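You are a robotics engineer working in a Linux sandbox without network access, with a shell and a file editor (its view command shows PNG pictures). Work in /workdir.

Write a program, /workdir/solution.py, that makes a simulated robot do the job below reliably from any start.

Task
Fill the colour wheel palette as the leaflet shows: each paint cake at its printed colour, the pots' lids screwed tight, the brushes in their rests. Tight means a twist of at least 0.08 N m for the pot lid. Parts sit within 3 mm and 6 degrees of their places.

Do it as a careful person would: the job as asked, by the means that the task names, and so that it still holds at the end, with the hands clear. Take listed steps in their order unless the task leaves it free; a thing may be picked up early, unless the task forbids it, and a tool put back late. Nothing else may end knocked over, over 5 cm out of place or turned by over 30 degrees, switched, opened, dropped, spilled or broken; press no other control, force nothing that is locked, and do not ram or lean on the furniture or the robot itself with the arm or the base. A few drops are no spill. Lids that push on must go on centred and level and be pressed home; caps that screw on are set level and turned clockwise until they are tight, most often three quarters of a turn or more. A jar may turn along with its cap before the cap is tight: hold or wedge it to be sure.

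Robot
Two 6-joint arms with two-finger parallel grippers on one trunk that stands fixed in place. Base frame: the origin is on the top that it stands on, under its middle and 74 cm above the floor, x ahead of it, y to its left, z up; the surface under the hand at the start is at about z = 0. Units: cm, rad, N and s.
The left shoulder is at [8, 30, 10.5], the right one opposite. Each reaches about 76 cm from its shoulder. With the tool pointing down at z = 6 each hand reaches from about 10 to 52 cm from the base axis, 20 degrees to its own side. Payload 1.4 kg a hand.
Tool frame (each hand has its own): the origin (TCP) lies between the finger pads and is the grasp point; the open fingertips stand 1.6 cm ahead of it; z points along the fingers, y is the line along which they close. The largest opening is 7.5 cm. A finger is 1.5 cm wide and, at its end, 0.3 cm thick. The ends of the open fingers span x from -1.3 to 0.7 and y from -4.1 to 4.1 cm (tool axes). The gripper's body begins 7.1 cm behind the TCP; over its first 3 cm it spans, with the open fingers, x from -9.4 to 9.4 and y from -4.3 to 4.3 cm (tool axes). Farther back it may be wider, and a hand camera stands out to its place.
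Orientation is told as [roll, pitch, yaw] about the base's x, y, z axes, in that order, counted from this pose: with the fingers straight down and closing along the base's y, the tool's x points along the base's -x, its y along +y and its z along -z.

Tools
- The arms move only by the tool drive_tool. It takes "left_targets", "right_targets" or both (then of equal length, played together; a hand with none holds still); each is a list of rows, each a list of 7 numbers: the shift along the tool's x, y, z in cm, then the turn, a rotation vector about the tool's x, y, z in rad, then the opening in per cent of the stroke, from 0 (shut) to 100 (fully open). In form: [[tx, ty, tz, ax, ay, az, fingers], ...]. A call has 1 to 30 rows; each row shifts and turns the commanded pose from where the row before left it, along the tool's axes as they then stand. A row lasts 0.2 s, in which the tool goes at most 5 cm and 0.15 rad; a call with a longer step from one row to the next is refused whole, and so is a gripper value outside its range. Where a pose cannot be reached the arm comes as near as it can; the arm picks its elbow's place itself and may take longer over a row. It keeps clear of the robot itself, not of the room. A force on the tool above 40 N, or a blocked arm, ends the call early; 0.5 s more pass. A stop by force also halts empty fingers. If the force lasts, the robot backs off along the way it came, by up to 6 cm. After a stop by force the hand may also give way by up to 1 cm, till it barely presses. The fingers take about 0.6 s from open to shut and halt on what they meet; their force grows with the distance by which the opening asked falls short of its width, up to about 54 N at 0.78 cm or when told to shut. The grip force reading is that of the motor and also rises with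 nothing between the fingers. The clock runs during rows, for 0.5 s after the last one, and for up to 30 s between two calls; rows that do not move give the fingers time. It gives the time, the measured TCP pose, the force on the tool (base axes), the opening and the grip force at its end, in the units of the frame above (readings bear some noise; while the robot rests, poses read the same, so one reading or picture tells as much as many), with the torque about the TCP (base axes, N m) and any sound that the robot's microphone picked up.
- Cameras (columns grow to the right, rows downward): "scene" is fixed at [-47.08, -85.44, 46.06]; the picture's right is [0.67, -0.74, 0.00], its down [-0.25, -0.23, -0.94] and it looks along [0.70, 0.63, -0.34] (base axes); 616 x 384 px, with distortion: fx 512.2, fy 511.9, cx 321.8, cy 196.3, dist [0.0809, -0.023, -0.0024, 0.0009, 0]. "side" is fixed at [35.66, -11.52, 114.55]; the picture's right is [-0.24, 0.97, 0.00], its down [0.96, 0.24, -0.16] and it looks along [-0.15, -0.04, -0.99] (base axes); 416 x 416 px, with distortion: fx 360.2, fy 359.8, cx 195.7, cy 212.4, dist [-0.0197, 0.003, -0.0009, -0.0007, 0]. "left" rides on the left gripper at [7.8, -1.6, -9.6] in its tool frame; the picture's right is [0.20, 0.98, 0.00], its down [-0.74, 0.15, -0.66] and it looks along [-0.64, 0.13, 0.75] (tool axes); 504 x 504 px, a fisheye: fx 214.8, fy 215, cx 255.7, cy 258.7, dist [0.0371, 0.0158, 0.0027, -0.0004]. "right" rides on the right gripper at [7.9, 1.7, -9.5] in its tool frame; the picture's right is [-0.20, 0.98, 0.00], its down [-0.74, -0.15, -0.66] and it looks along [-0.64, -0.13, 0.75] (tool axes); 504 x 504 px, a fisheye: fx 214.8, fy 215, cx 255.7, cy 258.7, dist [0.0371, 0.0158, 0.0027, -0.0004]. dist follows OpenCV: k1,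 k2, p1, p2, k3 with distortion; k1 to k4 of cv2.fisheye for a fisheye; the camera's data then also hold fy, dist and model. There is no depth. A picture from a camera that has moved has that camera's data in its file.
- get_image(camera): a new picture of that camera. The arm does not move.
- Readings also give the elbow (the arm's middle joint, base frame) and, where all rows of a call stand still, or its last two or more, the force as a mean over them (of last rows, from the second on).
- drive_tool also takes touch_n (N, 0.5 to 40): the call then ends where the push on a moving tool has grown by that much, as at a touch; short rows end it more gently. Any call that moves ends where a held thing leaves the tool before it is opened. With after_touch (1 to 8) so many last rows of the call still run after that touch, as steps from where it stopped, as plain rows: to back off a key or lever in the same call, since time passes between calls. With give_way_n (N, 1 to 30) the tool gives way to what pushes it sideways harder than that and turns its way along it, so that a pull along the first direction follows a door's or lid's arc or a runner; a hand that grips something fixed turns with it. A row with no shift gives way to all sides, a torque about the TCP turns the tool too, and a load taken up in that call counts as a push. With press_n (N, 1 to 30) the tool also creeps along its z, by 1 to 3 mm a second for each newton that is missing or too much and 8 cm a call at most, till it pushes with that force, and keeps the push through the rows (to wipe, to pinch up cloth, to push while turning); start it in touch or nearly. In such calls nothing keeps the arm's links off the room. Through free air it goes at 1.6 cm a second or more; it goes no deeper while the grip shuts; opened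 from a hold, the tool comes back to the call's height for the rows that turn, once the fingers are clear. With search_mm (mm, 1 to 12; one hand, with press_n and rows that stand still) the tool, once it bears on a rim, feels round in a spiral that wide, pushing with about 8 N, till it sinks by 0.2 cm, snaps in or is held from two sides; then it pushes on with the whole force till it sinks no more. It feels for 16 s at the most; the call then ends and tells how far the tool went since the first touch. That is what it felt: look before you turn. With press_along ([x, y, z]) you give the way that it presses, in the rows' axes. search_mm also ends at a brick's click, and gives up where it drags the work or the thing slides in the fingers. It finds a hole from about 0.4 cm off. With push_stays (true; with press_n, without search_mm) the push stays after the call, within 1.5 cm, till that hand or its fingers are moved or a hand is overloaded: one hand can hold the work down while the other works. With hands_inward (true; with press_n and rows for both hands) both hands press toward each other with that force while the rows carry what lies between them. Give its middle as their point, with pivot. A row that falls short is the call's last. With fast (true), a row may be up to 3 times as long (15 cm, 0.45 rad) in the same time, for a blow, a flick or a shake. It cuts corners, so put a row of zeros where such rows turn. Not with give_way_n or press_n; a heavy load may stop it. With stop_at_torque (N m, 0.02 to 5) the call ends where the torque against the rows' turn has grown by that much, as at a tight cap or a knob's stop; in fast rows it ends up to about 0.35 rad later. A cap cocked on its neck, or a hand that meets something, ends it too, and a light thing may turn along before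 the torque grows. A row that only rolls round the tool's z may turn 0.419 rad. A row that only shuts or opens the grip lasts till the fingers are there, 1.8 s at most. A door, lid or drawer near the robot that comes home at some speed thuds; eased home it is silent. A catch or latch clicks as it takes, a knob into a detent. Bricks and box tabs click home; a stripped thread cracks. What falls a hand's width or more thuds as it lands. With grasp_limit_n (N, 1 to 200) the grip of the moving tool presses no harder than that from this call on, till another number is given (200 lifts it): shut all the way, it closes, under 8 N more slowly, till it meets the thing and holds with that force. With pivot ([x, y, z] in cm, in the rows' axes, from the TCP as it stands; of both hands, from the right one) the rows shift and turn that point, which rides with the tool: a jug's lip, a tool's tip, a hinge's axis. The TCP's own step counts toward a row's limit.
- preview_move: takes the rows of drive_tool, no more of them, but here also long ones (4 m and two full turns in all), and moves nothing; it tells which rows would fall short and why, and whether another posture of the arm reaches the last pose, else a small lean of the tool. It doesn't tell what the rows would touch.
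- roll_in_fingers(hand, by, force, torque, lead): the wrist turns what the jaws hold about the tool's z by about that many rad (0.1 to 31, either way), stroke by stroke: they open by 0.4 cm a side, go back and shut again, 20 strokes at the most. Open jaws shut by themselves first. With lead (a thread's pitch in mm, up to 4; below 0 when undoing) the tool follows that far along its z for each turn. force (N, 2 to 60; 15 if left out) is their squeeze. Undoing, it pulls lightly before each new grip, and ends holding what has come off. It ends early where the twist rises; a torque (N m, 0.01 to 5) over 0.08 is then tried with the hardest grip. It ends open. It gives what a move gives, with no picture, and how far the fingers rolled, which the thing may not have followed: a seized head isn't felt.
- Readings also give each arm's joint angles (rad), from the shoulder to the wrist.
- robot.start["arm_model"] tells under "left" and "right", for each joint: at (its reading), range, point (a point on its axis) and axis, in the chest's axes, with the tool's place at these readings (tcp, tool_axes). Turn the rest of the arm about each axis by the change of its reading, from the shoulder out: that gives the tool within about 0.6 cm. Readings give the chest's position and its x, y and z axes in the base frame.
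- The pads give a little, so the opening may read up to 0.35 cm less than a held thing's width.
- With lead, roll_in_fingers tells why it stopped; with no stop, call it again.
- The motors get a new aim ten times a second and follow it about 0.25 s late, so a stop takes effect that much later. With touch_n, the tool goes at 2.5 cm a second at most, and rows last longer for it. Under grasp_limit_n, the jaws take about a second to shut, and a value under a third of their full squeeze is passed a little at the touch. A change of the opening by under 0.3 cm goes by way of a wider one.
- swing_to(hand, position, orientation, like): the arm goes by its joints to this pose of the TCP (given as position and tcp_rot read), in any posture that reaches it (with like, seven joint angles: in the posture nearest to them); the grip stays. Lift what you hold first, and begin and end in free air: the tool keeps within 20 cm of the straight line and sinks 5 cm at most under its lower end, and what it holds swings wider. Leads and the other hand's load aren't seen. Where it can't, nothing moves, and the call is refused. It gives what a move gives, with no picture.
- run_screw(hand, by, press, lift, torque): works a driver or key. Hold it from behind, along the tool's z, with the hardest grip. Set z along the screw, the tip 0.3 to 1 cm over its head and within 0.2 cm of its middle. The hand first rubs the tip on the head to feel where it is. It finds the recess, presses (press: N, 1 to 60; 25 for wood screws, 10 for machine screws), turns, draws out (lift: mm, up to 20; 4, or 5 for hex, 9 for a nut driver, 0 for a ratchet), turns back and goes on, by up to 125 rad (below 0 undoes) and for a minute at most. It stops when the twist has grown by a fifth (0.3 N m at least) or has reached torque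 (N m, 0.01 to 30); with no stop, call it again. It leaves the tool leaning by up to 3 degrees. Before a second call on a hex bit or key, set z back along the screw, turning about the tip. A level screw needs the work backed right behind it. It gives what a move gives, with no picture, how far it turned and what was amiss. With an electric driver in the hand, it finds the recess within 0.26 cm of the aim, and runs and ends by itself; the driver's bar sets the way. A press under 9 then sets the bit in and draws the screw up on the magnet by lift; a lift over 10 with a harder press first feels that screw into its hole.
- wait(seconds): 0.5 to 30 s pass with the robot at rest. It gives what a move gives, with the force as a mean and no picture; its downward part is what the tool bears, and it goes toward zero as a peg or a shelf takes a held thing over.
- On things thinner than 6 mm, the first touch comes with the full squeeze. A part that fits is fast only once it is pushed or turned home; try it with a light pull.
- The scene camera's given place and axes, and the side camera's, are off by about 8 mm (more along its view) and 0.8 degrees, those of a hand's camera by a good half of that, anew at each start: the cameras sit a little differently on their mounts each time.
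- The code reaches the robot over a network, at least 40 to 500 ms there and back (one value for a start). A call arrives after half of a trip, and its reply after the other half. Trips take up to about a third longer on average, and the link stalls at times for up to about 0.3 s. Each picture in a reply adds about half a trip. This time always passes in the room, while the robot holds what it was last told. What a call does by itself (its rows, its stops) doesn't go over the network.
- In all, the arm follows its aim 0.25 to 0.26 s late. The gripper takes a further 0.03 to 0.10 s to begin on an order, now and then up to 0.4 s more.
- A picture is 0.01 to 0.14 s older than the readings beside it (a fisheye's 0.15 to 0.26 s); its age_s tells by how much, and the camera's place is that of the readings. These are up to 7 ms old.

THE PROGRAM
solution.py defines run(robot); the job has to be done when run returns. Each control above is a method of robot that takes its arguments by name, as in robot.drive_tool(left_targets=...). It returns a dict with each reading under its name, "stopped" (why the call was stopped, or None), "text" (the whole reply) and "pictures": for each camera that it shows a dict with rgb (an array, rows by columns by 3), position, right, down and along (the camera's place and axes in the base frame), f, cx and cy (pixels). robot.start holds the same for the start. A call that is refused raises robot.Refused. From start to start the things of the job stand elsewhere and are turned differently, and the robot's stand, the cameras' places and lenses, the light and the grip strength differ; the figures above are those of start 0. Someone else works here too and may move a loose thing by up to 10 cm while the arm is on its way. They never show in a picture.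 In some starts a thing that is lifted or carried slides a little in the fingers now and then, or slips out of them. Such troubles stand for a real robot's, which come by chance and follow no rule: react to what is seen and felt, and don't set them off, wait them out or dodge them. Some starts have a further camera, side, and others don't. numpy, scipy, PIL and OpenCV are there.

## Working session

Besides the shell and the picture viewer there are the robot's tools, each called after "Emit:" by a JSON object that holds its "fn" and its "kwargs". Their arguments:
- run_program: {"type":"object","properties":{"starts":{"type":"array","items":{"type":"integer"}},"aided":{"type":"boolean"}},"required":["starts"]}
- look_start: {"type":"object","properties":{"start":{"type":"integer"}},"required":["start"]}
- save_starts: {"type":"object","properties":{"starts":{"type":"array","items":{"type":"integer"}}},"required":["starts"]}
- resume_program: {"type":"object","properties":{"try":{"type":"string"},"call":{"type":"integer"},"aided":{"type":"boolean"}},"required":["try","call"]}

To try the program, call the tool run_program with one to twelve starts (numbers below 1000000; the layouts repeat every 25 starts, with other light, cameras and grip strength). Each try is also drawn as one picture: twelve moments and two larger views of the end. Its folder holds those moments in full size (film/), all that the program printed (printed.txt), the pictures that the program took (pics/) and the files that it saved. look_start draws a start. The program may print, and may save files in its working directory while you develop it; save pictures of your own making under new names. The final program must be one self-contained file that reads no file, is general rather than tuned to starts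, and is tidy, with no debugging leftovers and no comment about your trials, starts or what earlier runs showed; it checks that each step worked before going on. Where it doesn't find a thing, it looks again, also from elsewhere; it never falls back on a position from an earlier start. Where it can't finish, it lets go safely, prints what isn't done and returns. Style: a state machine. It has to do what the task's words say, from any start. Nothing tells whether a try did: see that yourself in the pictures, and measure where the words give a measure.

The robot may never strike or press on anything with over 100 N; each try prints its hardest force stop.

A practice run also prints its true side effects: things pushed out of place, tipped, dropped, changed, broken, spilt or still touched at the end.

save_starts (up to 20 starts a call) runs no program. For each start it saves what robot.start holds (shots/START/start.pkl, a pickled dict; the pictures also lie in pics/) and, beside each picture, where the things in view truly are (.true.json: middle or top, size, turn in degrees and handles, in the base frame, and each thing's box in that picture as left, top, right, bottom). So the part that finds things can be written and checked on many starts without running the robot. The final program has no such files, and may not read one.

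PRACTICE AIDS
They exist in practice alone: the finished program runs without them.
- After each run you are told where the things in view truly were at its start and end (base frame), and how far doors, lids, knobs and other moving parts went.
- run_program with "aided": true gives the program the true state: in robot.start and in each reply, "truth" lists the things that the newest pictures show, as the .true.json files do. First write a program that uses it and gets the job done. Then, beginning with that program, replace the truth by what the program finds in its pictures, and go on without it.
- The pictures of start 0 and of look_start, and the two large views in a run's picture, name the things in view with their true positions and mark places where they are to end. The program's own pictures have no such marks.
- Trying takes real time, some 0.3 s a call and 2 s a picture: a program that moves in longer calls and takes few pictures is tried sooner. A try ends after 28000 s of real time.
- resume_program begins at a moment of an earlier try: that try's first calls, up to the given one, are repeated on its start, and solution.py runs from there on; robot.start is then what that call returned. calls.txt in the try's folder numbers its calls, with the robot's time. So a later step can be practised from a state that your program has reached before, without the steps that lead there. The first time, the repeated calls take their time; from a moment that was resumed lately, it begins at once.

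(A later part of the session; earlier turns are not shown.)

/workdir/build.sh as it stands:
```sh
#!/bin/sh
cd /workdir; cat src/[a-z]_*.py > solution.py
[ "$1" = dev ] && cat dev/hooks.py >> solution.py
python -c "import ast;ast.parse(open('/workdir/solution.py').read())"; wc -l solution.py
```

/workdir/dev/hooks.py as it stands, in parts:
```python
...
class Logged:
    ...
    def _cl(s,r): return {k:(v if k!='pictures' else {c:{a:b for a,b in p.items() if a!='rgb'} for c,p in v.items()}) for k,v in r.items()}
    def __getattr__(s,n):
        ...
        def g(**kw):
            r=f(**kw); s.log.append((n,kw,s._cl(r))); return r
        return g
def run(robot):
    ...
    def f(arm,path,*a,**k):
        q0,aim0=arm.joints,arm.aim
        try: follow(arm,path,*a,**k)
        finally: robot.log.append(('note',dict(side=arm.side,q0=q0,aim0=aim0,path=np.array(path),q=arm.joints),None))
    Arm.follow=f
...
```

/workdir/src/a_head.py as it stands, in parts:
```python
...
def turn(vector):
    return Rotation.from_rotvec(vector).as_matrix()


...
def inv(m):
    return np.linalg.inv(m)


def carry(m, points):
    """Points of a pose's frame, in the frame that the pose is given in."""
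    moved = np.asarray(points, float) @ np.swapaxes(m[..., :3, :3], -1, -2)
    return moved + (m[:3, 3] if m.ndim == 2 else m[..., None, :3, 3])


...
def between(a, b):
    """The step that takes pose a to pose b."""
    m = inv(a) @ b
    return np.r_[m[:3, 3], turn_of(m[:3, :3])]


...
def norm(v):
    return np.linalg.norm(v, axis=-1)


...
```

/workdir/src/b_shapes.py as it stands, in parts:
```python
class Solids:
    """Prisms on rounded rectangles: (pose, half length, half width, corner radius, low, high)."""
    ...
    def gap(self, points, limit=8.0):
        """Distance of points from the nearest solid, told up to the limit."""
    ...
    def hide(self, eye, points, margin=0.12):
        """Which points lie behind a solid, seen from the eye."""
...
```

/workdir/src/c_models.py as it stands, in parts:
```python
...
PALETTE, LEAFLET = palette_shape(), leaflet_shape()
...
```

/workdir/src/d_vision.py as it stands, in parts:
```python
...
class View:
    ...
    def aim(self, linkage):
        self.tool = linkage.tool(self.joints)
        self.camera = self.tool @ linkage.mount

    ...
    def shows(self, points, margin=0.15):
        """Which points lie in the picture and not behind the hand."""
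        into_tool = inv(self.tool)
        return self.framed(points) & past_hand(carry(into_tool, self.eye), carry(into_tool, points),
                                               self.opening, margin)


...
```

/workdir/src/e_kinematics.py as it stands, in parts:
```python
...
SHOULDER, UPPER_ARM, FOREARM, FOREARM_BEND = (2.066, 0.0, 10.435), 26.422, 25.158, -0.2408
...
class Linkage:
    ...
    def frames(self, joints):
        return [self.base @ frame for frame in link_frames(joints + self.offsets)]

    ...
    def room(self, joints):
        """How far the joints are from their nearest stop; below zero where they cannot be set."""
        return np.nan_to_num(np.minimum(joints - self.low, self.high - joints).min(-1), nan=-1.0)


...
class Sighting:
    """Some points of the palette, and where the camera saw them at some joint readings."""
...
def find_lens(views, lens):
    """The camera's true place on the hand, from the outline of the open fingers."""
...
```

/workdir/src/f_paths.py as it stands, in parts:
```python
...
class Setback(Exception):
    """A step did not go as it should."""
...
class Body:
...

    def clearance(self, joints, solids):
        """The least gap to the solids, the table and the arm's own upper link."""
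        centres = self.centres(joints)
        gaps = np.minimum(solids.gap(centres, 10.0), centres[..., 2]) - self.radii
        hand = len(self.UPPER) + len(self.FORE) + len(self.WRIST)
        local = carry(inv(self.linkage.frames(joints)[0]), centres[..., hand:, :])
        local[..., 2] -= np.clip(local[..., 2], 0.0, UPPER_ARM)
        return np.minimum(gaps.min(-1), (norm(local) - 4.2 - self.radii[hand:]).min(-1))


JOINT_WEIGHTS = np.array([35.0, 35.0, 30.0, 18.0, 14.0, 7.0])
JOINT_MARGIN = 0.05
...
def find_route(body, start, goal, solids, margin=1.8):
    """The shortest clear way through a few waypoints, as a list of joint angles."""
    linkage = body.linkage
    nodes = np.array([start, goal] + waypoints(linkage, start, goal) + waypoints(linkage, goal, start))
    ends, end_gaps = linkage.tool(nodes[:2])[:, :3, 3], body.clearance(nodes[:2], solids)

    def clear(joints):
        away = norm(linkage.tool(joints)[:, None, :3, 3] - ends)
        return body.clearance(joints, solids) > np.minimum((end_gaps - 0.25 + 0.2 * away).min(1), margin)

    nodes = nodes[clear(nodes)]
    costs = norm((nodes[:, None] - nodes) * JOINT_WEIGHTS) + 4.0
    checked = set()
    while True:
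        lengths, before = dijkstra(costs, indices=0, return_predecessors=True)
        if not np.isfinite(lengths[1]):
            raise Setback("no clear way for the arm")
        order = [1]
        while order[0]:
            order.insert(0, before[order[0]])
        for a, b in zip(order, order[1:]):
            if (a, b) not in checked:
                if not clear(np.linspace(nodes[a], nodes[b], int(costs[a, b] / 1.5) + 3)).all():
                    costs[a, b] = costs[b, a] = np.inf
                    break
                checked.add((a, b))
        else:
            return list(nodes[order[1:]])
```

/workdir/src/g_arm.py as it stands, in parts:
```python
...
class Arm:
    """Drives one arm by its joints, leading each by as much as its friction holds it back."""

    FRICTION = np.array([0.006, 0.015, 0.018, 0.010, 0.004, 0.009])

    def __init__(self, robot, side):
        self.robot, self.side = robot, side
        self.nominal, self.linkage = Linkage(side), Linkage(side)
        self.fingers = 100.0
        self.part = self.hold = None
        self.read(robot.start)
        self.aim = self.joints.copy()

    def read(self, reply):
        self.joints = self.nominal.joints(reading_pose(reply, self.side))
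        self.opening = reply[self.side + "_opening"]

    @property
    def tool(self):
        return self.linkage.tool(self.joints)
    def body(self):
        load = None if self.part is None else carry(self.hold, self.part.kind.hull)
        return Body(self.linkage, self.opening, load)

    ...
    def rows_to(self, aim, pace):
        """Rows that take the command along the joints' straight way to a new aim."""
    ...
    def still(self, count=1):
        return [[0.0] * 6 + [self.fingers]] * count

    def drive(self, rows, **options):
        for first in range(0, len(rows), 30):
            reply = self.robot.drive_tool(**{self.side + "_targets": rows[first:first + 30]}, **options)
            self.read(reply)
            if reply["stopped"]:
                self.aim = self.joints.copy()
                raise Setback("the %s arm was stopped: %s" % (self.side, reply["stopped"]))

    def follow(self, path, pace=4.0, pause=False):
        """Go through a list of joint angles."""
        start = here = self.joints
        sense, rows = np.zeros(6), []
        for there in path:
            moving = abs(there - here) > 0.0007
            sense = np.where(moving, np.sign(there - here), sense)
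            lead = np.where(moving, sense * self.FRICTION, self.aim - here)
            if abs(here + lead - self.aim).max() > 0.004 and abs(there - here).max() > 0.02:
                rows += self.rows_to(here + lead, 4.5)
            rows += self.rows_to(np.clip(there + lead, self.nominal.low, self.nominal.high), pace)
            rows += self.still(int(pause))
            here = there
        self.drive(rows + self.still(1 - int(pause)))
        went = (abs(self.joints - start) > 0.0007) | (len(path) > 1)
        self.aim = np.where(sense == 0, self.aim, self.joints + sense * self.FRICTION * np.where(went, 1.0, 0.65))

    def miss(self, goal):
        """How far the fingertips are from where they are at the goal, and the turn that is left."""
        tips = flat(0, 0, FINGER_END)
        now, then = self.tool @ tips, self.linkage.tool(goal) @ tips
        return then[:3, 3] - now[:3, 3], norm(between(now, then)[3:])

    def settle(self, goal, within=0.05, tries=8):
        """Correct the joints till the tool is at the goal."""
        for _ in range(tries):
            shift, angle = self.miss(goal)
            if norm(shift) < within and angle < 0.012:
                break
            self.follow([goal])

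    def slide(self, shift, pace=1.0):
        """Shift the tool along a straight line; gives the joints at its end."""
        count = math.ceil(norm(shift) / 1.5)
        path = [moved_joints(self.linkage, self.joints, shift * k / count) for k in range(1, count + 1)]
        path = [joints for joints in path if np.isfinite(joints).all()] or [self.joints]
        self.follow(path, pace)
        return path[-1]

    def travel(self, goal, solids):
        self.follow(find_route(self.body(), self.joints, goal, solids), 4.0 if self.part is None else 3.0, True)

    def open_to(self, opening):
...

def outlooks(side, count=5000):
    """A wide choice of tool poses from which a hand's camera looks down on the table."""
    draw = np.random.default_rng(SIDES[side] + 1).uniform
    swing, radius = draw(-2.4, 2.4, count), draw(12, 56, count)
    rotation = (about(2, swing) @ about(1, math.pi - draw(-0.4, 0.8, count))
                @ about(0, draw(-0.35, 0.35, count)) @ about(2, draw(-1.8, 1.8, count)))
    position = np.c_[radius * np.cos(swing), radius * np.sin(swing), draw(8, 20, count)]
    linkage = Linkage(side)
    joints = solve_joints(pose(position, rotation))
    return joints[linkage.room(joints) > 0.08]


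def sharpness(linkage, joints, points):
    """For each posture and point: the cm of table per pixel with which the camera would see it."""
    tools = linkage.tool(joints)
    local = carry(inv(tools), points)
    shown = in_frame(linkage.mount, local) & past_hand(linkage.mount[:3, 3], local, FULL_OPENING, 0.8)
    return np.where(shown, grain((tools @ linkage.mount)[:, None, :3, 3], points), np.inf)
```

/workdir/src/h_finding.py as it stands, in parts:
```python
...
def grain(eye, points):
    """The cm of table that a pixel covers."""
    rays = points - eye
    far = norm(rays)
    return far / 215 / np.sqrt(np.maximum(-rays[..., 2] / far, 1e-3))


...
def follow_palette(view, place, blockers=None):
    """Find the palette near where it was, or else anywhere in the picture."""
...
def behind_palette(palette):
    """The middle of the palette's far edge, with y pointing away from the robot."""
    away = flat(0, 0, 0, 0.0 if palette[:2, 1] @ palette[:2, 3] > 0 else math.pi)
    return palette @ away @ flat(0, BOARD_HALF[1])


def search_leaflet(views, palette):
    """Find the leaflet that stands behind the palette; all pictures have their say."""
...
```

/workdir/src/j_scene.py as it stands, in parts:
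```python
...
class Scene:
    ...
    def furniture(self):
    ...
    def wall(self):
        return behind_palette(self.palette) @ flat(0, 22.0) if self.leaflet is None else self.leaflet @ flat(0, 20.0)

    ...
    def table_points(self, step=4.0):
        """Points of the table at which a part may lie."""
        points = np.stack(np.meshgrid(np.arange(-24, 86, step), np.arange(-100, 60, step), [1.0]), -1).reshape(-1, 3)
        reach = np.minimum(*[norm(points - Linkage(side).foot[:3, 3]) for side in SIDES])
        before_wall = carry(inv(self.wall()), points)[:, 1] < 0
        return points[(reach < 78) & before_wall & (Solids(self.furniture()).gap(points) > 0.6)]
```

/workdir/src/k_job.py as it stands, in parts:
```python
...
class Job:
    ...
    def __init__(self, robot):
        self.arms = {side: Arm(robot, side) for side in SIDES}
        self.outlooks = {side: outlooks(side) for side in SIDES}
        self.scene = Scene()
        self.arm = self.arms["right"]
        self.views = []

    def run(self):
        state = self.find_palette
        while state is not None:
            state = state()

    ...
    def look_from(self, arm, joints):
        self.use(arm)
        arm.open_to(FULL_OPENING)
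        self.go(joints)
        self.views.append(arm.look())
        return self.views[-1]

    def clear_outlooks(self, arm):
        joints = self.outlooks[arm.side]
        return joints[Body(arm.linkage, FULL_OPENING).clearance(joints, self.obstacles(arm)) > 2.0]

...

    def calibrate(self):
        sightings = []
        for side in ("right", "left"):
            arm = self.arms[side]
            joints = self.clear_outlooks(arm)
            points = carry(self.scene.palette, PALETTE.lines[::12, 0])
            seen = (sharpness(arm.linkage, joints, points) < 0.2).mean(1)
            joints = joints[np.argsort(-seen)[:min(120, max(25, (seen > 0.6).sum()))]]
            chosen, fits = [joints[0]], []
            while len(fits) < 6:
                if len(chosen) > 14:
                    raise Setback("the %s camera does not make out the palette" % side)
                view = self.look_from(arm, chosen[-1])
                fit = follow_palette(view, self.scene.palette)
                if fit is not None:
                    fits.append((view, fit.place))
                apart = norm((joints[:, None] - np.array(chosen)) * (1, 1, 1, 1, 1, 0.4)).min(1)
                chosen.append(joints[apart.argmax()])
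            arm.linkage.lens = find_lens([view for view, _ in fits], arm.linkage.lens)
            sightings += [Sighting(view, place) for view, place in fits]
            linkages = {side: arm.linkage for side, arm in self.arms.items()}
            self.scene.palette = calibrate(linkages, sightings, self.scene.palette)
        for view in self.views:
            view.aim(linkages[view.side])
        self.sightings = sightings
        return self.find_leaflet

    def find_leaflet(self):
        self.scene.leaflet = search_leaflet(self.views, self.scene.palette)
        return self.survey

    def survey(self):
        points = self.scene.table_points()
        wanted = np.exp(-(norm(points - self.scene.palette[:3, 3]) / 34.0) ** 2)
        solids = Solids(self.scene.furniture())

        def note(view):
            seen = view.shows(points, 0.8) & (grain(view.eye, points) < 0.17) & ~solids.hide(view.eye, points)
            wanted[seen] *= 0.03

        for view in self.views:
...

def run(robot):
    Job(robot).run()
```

```bash
cd /workdir; python - <<'E'
s=open('src/g_arm.py').read()
s=s.replace("FRICTION = np.array([0.006, 0.015, 0.018, 0.010, 0.004, 0.009])","FRICTION = np.array([0.005, 0.015, 0.014, 0.010, 0.011, 0.011])")
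s=s.replace('''        self.aim = self.joints.copy()

    def read''','''        self.aim = self.joints.copy()
        self.forget_leads()

    def forget_leads(self):
        """Leads at which the joints begin to move, backward and forward, while nothing better is known."""
        self.leads = np.array([-self.FRICTION, self.FRICTION])

    def read''')
a=s.index('    def follow(');b=s.index('    def miss(')
s=s[:a]+'''    def follow(self, path, pace, pause=False):
        """Go through a list of joint angles; gives the way each joint was last told to turn."""
        here, sense, rows = self.joints, np.zeros(6), []
        for there in path:
            moving = abs(there - here) > 0.0007
            sense = np.where(moving, np.sign(there - here), sense)
            lead = np.where(moving, np.where(sense > 0, self.leads[1], self.leads[0]), self.aim - here)
            if pace < 2 and abs(here + lead - self.aim).max() > 0.004 and abs(there - here).max() > 0.015:
                rows += self.rows_to(here + lead, 4.5)
            rows += self.rows_to(np.clip(there + lead, self.nominal.low, self.nominal.high), pace)
            rows += self.still(int(pause))
            here = there
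        self.drive(rows + self.still(1 - int(pause)))
        return sense

    def creep(self, path, pace=1.5):
        """Follow a short path slowly, and learn from where it ends how much lead the joints need."""
        before = self.joints
        sense = self.follow(path, pace)
        stuck = (self.joints - before) * sense < 0.0004 if len(path) == 1 else False
        needed = np.clip(self.aim - self.joints + stuck * sense * 0.25 * self.FRICTION,
                         -self.FRICTION - 0.03, self.FRICTION + 0.03)
        self.leads = np.where([sense < 0, sense > 0], needed, self.leads)

'''+s[b:]
s=s.replace("self.follow([goal])","self.creep([goal])").replace("        self.follow(path, pace)\n        return path[-1]","        self.creep(path, pace)\n        return path[-1]")
s=s.replace('''        self.follow(find_route(self.body(), self.joints, goal, solids), 4.0 if self.part is None else 3.0, True)
''','''        route = find_route(self.body(), self.joints, goal, solids)
        self.forget_leads()
        self.follow(route, 4.5 if self.part is None else 3.5, True)
''')
s=s.replace('''    return joints[linkage.room(joints) > 0.08]
''','''    downward = (rotation @ linkage.lens[:3, 2])[:, 2] < -0.3
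    return joints[downward & (linkage.room(joints) > 0.08)]
''').replace("count=5000","count=7000")
open('src/g_arm.py','w').write(s)

s=open('src/f_paths.py').read()
a=s.index('    def clearance(');b=s.index('JOINT_WEIGHTS =')
s=s[:a]+'''    def gaps(self, joints, solids):
        """Each ball's gap to the solids, the table and the arm's own upper link."""
        centres = self.centres(joints)
        gaps = np.minimum(solids.gap(centres, 10.0), centres[..., 2])
        hand = len(self.UPPER) + len(self.FORE) + len(self.WRIST)
        local = carry(inv(self.linkage.frames(joints)[0]), centres[..., hand:, :])
        local[..., 2] -= np.clip(local[..., 2], 0.0, UPPER_ARM)
        gaps[..., hand:] = np.minimum(gaps[..., hand:], norm(local) - 4.2)
        return gaps - self.radii

    def clearance(self, joints, solids):
        return self.gaps(joints, solids).min(-1)


'''+s[b:]
s=s.replace("body.clearance(nodes[:2], solids)","body.gaps(nodes[:2], solids)").replace('''        return body.clearance(joints, solids) > np.minimum((end_gaps - 0.25 + 0.2 * away).min(1), margin)
''','''        needed = np.minimum((end_gaps - 0.25 + 0.2 * away[..., None]).min(1), margin)
        return (body.gaps(joints, solids) > needed).all(1)
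''')
open('src/f_paths.py','w').write(s)

s=open('src/k_job.py').read()
a=s.index('    def calibrate(');b=s.index('def run(robot)')
s=s[:a]+'''    def calibrate(self):
        """Learn one arm's errors from pictures of the palette in several postures."""
        arm = self.arms["left" if self.sightings else "right"]
        joints = self.clear_outlooks(arm)
        points = carry(self.scene.palette, PALETTE.lines[::12, 0])
        seen = (sharpness(arm.linkage, joints, points) < 0.2).mean(1)
        joints = joints[np.argsort(-seen)[:min(150, max(30, (seen > 0.6).sum()))]]
        tried, fits = [], []
        while len(fits) < 5:
            if len(tried) > 12:
                raise Setback("the %s camera does not make out the palette" % arm.side)
            apart = norm((joints[:, None] - np.array(tried or [arm.joints])) * (1, 1, 1, 1, 1, 0.4)).min(1)
            tried.append(joints[np.argmax(apart * bool(tried) - 0.25 * abs(joints - arm.joints).max(1))])
            view = self.look_from(arm, tried[-1])
            fit = follow_palette(view, self.scene.palette)
            if fit is not None:
                fits.append((view, fit.place))
        arm.linkage.lens = find_lens([view for view, _ in fits], arm.linkage.lens)
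        self.sightings += [Sighting(view, place) for view, place in fits]
        linkages = {side: arm.linkage for side, arm in self.arms.items()}
        self.scene.palette = calibrate(linkages, self.sightings, self.scene.palette)
        for view in self.views:
            view.aim(linkages[view.side])
        return self.find_leaflet if self.scene.leaflet is None else self.survey

    def find_leaflet(self):
        self.scene.leaflet = search_leaflet(self.views, self.scene.palette)
        print("leaflet", between(behind_palette(self.scene.palette), self.scene.leaflet).round(2))
        return self.calibrate

    def survey(self):
        points = self.scene.table_points()
        wanted = np.exp(-(norm(points - self.scene.palette[:3, 3]) / 34.0) ** 2)
        wanted[carry(inv(self.scene.wall()), points)[:, 1] < -84] *= 0.02
        solids = Solids(self.scene.furniture())

        def note(view):
            seen = view.shows(points, 0.8) & (grain(view.eye, points) < 0.17) & ~solids.hide(view.eye, points)
            wanted[seen] *= 0.03

        for view in self.views:
            note(view)
        choices = {}
        for side, arm in self.arms.items():
            joints = self.clear_outlooks(arm)
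            choices[side] = joints, sharpness(arm.linkage, joints, points) < 0.16
        for _ in range(7):
            gains = {side: seen @ wanted * (1.0 if side == self.arm.side else 0.4)
                     / (3 + abs(joints - self.arms[side].joints).max(1)) for side, (joints, seen) in choices.items()}
            side = max(gains, key=lambda side: gains[side].max())
            best = gains[side].argmax()
            wanted[choices[side][1][best]] *= 0.5
            try:
                note(self.look_from(self.arms[side], choices[side][0][best]))
            except Setback as e:
                print(e)
            choices[side][1][best] = False
        return None


'''+s[b:]
s=s.replace("        self.views = []\n","        self.views, self.sightings = [], []\n")
open('src/k_job.py','w').write(s)
s=open('dev/hooks.py').read()
s=s.replace("r=f(**kw); s.log.append((n,kw,s._cl(r))); return r","t=_tm.time(); r=f(**kw); s.log.append((n,kw,s._cl(r)|{'real':_tm.time()-t,'at':t})); return r").replace("try: follow(arm,path,*a,**k)","try: return follow(arm,path,*a,**k)").replace("q=arm.joints)","q=arm.joints,aim=arm.aim,pace=a[0])")
open('dev/hooks.py','w').write(s)
E
./build.sh dev
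```

```text
1217 solution.py
```

Emit:
{"fn": "run_program", "kwargs": {"starts": [1,6,9,11,17,19], "aided": false}}

```text
start 1: the program ran to its end; ended at 81 s after 44 calls; force stops 0; side effects: none; picture: runs/008_start1/film.png
truly, at the start (base frame, cm): colour wheel palette middle [36.3, -18.8, 1.3], turned -89.0 degrees; yellow paint cake middle [34.5, 11.2, 0.9], turned -86.0 degrees; orange paint cake middle [19.2, 5.3, 0.9], turned 122.0 degrees; red paint cake middle [21.3, -46.8, 0.9], turned -77.0 degrees; pink paint cake middle [24.3, 21.6, 0.9], turned -64.0 degrees; purple paint cake middle [11.1, 11.4, 0.9], turned 12.0 degrees; blue paint cake middle [27.9, 2.5, 0.9], turned -66.0 degrees; teal paint cake middle [28.0, -52.4, 0.9], turned 78.0 degrees; green paint cake middle [15.1, -52.2, 0.9], turned -94.0 degrees; white paint cake middle [42.2, 8.9, 0.9], turned -101.0 degrees; black paint cake middle [45.1, 16.4, 0.9], turned -72.0 degrees; brown paint cake middle [23.3, 13.9, 0.9], turned -90.0 degrees; grey paint cake middle [12.3, -9.3, 0.9], turned 69.0 degrees; mixing dish middle [57.1, 15.8, 1.0], turned 159.0 degrees; water pot middle [28.1, -44.4, 2.5], turned -77.0 degrees; water pot middle [12.7, -44.3, 2.5], turned -87.0 degrees
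truly, at the end (base frame, cm): colour wheel palette middle [36.3, -18.8, 1.3], turned -89.0 degrees; yellow paint cake middle [34.5, 11.2, 0.9], turned -86.0 degrees; orange paint cake middle [19.2, 5.3, 0.9], turned 122.0 degrees; red paint cake middle [21.3, -46.8, 0.9], turned -77.0 degrees; pink paint cake middle [24.3, 21.6, 0.9], turned -64.0 degrees; purple paint cake middle [11.1, 11.4, 0.9], turned 12.0 degrees; blue paint cake middle [27.9, 2.5, 0.9], turned -66.0 degrees; teal paint cake middle [28.0, -52.4, 0.9], turned 78.0 degrees; green paint cake middle [15.1, -52.2, 0.9], turned -94.0 degrees; white paint cake middle [42.2, 8.9, 0.9], turned -101.0 degrees; black paint cake middle [45.1, 16.4, 0.9], turned -72.0 degrees; brown paint cake middle [23.3, 13.9, 0.9], turned -90.0 degrees; grey paint cake middle [12.3, -9.3, 0.9], turned 69.0 degrees; mixing dish middle [57.1, 15.8, 1.0], turned 159.0 degrees; water pot middle [28.1, -44.4, 2.5], turned -77.0 degrees; water pot middle [12.7, -44.3, 2.5], turned -87.0 degrees
leaflet [-0.6   1.79  0.    0.    0.   -0.01]
real 140 cpu 12 calls 45 pics 21 leaflet True
[0.9 1.3 0.8 1.  1.7 0.4 0.8 1.3 3.1 0.6]

start 6: the program ran to its end; ended at 21 s after 12 calls; force stops 0; side effects: none; picture: runs/008_start6/film.png
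truly, at the start (base frame, cm): colour wheel palette middle [31.7, -24.6, 1.3], turned -91.0 degrees; yellow paint cake middle [45.0, 0.6, 0.9], turned -94.0 degrees; orange paint cake middle [26.5, -1.5, 0.9], turned 53.0 degrees; red paint cake middle [23.7, -49.1, 0.9], turned -155.0 degrees; pink paint cake middle [29.0, 12.1, 0.9], turned -93.0 degrees; purple paint cake middle [22.6, 13.8, 0.9], turned 141.0 degrees; blue paint cake middle [23.0, 5.6, 0.9], turned -81.0 degrees; teal paint cake middle [7.9, -54.1, 0.9], turned -172.0 degrees; green paint cake middle [15.5, -55.4, 0.9], turned -33.0 degrees; white paint cake middle [36.5, -1.6, 0.9], turned 150.0 degrees; black paint cake middle [49.2, 7.3, 0.9], turned -175.0 degrees; brown paint cake middle [37.6, 9.4, 0.9], turned -61.0 degrees; grey paint cake middle [4.8, -13.8, 0.9], turned -58.0 degrees; mixing dish middle [35.6, 17.5, 1.0], turned 4.0 degrees; water pot middle [31.1, -46.0, 2.5], turned -70.0 degrees; water pot middle [27.3, -56.4, 2.5], turned 146.0 degrees
truly, at the end (base frame, cm): colour wheel palette middle [27.7, -21.0, 1.3], turned -91.0 degrees; yellow paint cake middle [45.0, 0.6, 0.9], turned -94.0 degrees; orange paint cake middle [26.5, -1.5, 0.9], turned 53.0 degrees; red paint cake middle [23.7, -49.1, 0.9], turned -155.0 degrees; pink paint cake middle [29.0, 12.1, 0.9], turned -93.0 degrees; purple paint cake middle [22.6, 13.8, 0.9], turned 141.0 degrees; blue paint cake middle [23.0, 5.6, 0.9], turned -81.0 degrees; teal paint cake middle [7.9, -54.1, 0.9], turned -172.0 degrees; green paint cake middle [15.5, -55.4, 0.9], turned -33.0 degrees; white paint cake middle [36.5, -1.6, 0.9], turned 150.0 degrees; black paint cake middle [49.2, 7.3, 0.9], turned -175.0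 degrees; brown paint cake middle [37.6, 9.4, 0.9], turned -61.0 degrees; grey paint cake middle [4.8, -13.8, 0.9], turned -58.0 degrees; mixing dish middle [35.6, 17.5, 1.0], turned 4.0 degrees; water pot middle [31.1, -46.0, 2.5], turned -70.0 degrees; water pot middle [27.3, -56.4, 2.5], turned 146.0 degrees
Traceback (most recent call last):
  File "solution.py", line 1211, in run
    try: job.run()
         ~~~~~~~^^
  File "solution.py", line 1081, in run
    state = state()
  File "solution.py", line 1157, in find_leaflet
    print("leaflet", between(behind_palette(self.scene.palette), self.scene.leaflet).round(2))
                     ~~~~~~~^^^^^^^^^^^^^^^^^^^^^^^^^^^^^^^^^^^^^^^^^^^^^^^^^^^^^^^^
  File "solution.py", line 72, in between
    m = inv(a) @ b
        ~~~~~~~^~~
ValueError: matmul: Input operand 1 does not have enough dimensions (has 0, gufunc core with signature (n?,k),(k,m?)->(n?,m?) requires 1)
real 42 cpu 5 calls 13 pics 6 leaflet False
[10.1  2.9  1.6 14.4 18.1]

start 9: the program ran to its end; ended at 106 s after 43 calls; force stops 0; side effects: none; picture: runs/008_start9/film.png
truly, at the start (base frame, cm): colour wheel palette middle [30.5, -17.9, 1.3], turned -86.0 degrees; yellow paint cake middle [39.9, 10.4, 0.9], turned -74.0 degrees; orange paint cake middle [32.5, 5.7, 0.9], turned 170.0 degrees; red paint cake middle [24.8, -39.8, 0.9], turned -86.0 degrees; pink paint cake middle [37.8, 27.9, 0.9], turned -27.0 degrees; purple paint cake middle [23.2, 18.5, 0.9], turned -94.0 degrees; blue paint cake middle [14.3, 9.3, 0.9], turned 126.0 degrees; teal paint cake middle [15.3, -45.4, 0.9], turned -76.0 degrees; green paint cake middle [24.7, -56.5, 0.9], turned 46.0 degrees; white paint cake middle [39.0, 4.1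, 0.9], turned 46.0 degrees; black paint cake middle [47.6, 8.7, 0.9], turned -27.0 degrees; brown paint cake middle [22.9, 11.5, 0.9], turned -72.0 degrees; grey paint cake middle [11.2, -0.3, 0.9], turned -72.0 degrees; mixing dish middle [59.0, 13.3, 1.0], turned 97.0 degrees; water pot middle [31.0, -42.8, 2.5], turned -171.0 degrees; water pot middle [22.8, -48.6, 2.5], turned -53.0 degrees
truly, at the end (base frame, cm): colour wheel palette middle [30.5, -17.9, 1.3], turned -86.0 degrees; yellow paint cake middle [39.9, 10.4, 0.9], turned -74.0 degrees; orange paint cake middle [32.5, 5.7, 0.9], turned 170.0 degrees; red paint cake middle [24.8, -39.8, 0.9], turned -86.0 degrees; pink paint cake middle [37.8, 27.9, 0.9], turned -27.0 degrees; purple paint cake middle [23.2, 18.5, 0.9], turned -94.0 degrees; blue paint cake middle [14.3, 9.3, 0.9], turned 126.0 degrees; teal paint cake middle [15.3, -45.4, 0.9], turned -76.0 degrees; green paint cake middle [24.7, -56.5, 0.9], turned 46.0 degrees; white paint cake middle [39.0, 4.1, 0.9], turned 46.0 degrees; black paint cake middle [47.6, 8.7, 0.9], turned -27.0 degrees; brown paint cake middle [22.9, 11.5, 0.9], turned -72.0 degrees; grey paint cake middle [11.2, -0.3, 0.9], turned -72.0 degrees; mixing dish middle [59.0, 13.3, 1.0], turned 97.0 degrees; water pot middle [31.0, -42.8, 2.5], turned -171.0 degrees; water pot middle [22.8, -48.6, 2.5], turned -53.0 degrees
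leaflet [-0.2   5.77  0.    0.    0.   -0.11]
real 165 cpu 12 calls 44 pics 20 leaflet True
[0.3 0.3 1.3 1.3 0.5 0.6 0.9 0.9 1.1 2.5]

start 11: the program ran to its end; ended at 59 s after 38 calls; force stops 0; side effects: none; picture: runs/008_start11/film.png
truly, at the start (base frame, cm): colour wheel palette middle [37.3, -9.8, 1.3], turned -45.0 degrees; yellow paint cake middle [20.1, 7.9, 0.9], turned -33.0 degrees; orange paint cake middle [18.6, 1.3, 0.9], turned 125.0 degrees; red paint cake middle [28.2, -28.3, 0.9], turned -64.0 degrees; pink paint cake middle [12.4, 20.7, 0.9], turned -19.0 degrees; purple paint cake middle [-0.2, 11.5, 0.9], turned 13.0 degrees; blue paint cake middle [9.5, -10.2, 0.9], turned -37.0 degrees; teal paint cake middle [55.0, -38.6, 0.9], turned -144.0 degrees; green paint cake middle [36.1, -53.1, 0.9], turned -102.0 degrees; white paint cake middle [26.1, 16.6, 0.9], turned -131.0 degrees; black paint cake middle [28.7, 30.7, 0.9], turned -133.0 degrees; brown paint cake middle [13.7, 11.9, 0.9], turned 176.0 degrees; grey paint cake middle [13.8, -15.0, 0.9], turned -39.0 degrees; mixing dish middle [-1.6, -14.5, 1.0], turned 124.0 degrees; water pot middle [49.0, -31.9, 2.5], turned -57.0 degrees; water pot middle [61.6, -34.8, 2.5], turned -23.0 degrees
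truly, at the end (base frame, cm): colour wheel palette middle [37.3, -9.8, 1.3], turned -45.0 degrees; yellow paint cake middle [20.1, 7.9, 0.9], turned -33.0 degrees; orange paint cake middle [18.6, 1.3, 0.9], turned 125.0 degrees; red paint cake middle [28.2, -28.3, 0.9], turned -64.0 degrees; pink paint cake middle [12.4, 20.7, 0.9], turned -19.0 degrees; purple paint cake middle [-0.2, 11.5, 0.9], turned 13.0 degrees; blue paint cake middle [9.5, -10.2, 0.9], turned -37.0 degrees; teal paint cake middle [55.0, -38.6, 0.9], turned -144.0 degrees; green paint cake middle [36.1, -53.1, 0.9], turned -102.0 degrees; white paint cake middle [26.1, 16.6, 0.9], turned -131.0 degrees; black paint cake middle [28.7, 30.7, 0.9], turned -133.0 degrees; brown paint cake middle [13.7, 11.9, 0.9], turned 176.0 degrees; grey paint cake middle [13.8, -15.0, 0.9], turned -39.0 degrees; mixing dish middle [-1.6, -14.5, 1.0], turned 124.0 degrees; water pot middle [49.0, -31.9, 2.5], turned -57.0 degrees; water pot middle [61.6, -34.8, 2.5], turned -23.0 degrees
leaflet [10.25  3.25  0.    0.    0.   -0.  ]
real 108 cpu 8 calls 39 pics 18 leaflet True
[1.1 0.8 1.  2.4 1.1 1.3 2.5 1.9 0.9 1.7]

start 17: the program ran to its end; ended at 72 s after 38 calls; force stops 0; side effects: none; picture: runs/008_start17/film.png
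truly, at the start (base frame, cm): colour wheel palette middle [27.7, -25.6, 1.3], turned -95.0 degrees; yellow paint cake middle [37.9, 9.0, 0.9], turned -40.0 degrees; orange paint cake middle [23.0, 0.3, 0.9], turned -17.0 degrees; red paint cake middle [5.0, -47.4, 0.9], turned -109.0 degrees; pink paint cake middle [28.5, 23.9, 0.9], turned -136.0 degrees; purple paint cake middle [7.4, 8.6, 0.9], turned -66.0 degrees; blue paint cake middle [10.4, 1.9, 0.9], turned -73.0 degrees; teal paint cake middle [8.6, -60.8, 0.9], turned -63.0 degrees; green paint cake middle [14.4, -71.7, 0.9], turned 43.0 degrees; white paint cake middle [39.7, -1.6, 0.9], turned -11.0 degrees; black paint cake middle [46.0, 9.4, 0.9], turned 52.0 degrees; brown paint cake middle [27.9, 11.4, 0.9], turned -104.0 degrees; grey paint cake middle [16.5, -2.5, 0.9], turned -84.0 degrees; mixing dish middle [0.0, -12.6, 1.0], turned 174.0 degrees; water pot middle [22.9, -48.6, 2.5], turned -71.0 degrees; water pot middle [22.1, -58.5, 2.5], turned -77.0 degrees
truly, at the end (base frame, cm): colour wheel palette middle [27.7, -25.6, 1.3], turned -95.0 degrees; yellow paint cake middle [37.9, 9.0, 0.9], turned -40.0 degrees; orange paint cake middle [23.0, 0.3, 0.9], turned -17.0 degrees; red paint cake middle [5.0, -47.4, 0.9], turned -109.0 degrees; pink paint cake middle [28.5, 23.9, 0.9], turned -136.0 degrees; purple paint cake middle [7.4, 8.6, 0.9], turned -66.0 degrees; blue paint cake middle [10.4, 1.9, 0.9], turned -73.0 degrees; teal paint cake middle [8.6, -60.8, 0.9], turned -63.0 degrees; green paint cake middle [14.4, -71.7, 0.9], turned 43.0 degrees; white paint cake middle [39.7, -1.6, 0.9], turned -11.0 degrees; black paint cake middle [46.0, 9.4, 0.9], turned 52.0 degrees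; brown paint cake middle [27.9, 11.4, 0.9], turned -104.0 degrees; grey paint cake middle [16.5, -2.5, 0.9], turned -84.0 degrees; mixing dish middle [0.0, -12.6, 1.0], turned 174.0 degrees; water pot middle [22.9, -48.6, 2.5], turned -71.0 degrees; water pot middle [22.1, -58.5, 2.5], turned -77.0 degrees
leaflet [-8.69  3.48  0.    0.    0.    0.09]
real 122 cpu 8 calls 39 pics 18 leaflet True
[0.4 0.5 0.5 0.9 0.5 0.5 0.6 0.4 0.8 0.7]

start 19: the program ran to its end; ended at 69 s after 42 calls; force stops 0; side effects: none; picture: runs/008_start19/film.png
truly, at the start (base frame, cm): colour wheel palette middle [35.2, -17.6, 1.3], turned -94.0 degrees; yellow paint cake middle [45.3, 3.9, 0.9], turned -81.0 degrees; orange paint cake middle [39.9, 10.5, 0.9], turned -72.0 degrees; red paint cake middle [20.7, -49.4, 0.9], turned 94.0 degrees; pink paint cake middle [27.4, 17.4, 0.9], turned -78.0 degrees; purple paint cake middle [8.2, 7.0, 0.9], turned 9.0 degrees; blue paint cake middle [22.9, 8.0, 0.9], turned -86.0 degrees; teal paint cake middle [15.4, -40.6, 0.9], turned 179.0 degrees; green paint cake middle [33.3, -65.5, 0.9], turned -122.0 degrees; white paint cake middle [32.3, 5.6, 0.9], turned 93.0 degrees; black paint cake middle [41.9, 19.1, 0.9], turned 42.0 degrees; brown paint cake middle [14.7, -0.1, 0.9], turned -87.0 degrees; grey paint cake middle [16.1, 11.4, 0.9], turned -151.0 degrees; mixing dish middle [21.1, 27.4, 1.0], turned 43.0 degrees; water pot middle [25.1, -40.4, 2.5], turned -99.0 degrees; water pot middle [27.6, -51.6, 2.5], turned -103.0 degrees
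truly, at the end (base frame, cm): colour wheel palette middle [35.2, -17.6, 1.3], turned -94.0 degrees; yellow paint cake middle [45.3, 3.9, 0.9], turned -81.0 degrees; orange paint cake middle [39.9, 10.5, 0.9], turned -72.0 degrees; red paint cake middle [20.7, -49.4, 0.9], turned 94.0 degrees; pink paint cake middle [27.4, 17.4, 0.9], turned -78.0 degrees; purple paint cake middle [8.2, 7.0, 0.9], turned 9.0 degrees; blue paint cake middle [22.9, 8.0, 0.9], turned -86.0 degrees; teal paint cake middle [15.4, -40.6, 0.9], turned 179.0 degrees; green paint cake middle [33.3, -65.5, 0.9], turned -122.0 degrees; white paint cake middle [32.3, 5.6, 0.9], turned 93.0 degrees; black paint cake middle [41.9, 19.1, 0.9], turned 42.0 degrees; brown paint cake middle [14.7, -0.1, 0.9], turned -87.0 degrees; grey paint cake middle [16.1, 11.4, 0.9], turned -151.0 degrees; mixing dish middle [21.1, 27.4, 1.0], turned 43.0 degrees; water pot middle [25.1, -40.4, 2.5], turned -99.0 degrees; water pot middle [27.6, -51.6, 2.5], turned -103.0 degrees
leaflet [-1.09  2.89  0.    0.    0.    0.07]
real 122 cpu 11 calls 43 pics 20 leaflet True
[1.  1.3 0.9 5.6 1.2 1.6 0.8 5.4 2.9 0.7]
```

```bash
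cd /workdir; ls; wc -l src/*.py dev/*.py; ls runs | tail -30
```

```text
build.sh
dev
pics
runs
shots
solution.py
src
start0
v
   94 src/a_head.py
  149 src/b_shapes.py
  132 src/c_models.py
  172 src/d_vision.py
  121 src/e_kinematics.py
  117 src/f_paths.py
  136 src/g_arm.py
  103 src/h_finding.py
   39 src/j_scene.py
  128 src/k_job.py
   87 dev/ba.py
   19 dev/err.py
   20 dev/err2.py
   12 dev/f1.py
   22 dev/f2.py
   12 dev/f3.py
   11 dev/f4.py
   22 dev/f5.py
   19 dev/fing.py
   52 dev/fing2.py
   39 dev/geo.py
   21 dev/h1.py
    9 dev/h2.py
   11 dev/h3.py
   26 dev/hooks.py
   12 dev/k1.py
   25 dev/kin0.py
   54 dev/lib.py
   11 dev/log.py
   10 dev/m1.py
   23 dev/m2.py
    5 dev/m3.py
   29 dev/m4.py
    9 dev/m5.py
    7 dev/m6.py
   11 dev/mont.py
   25 dev/xlib.py
 1794 total
003_start0
004_start0
005_start0
005_start10
005_start4
005_start5
006_start25
007_start0
007_start2
007_start20
008_start1
008_start11
008_start17
008_start19
008_start6
008_start9
```

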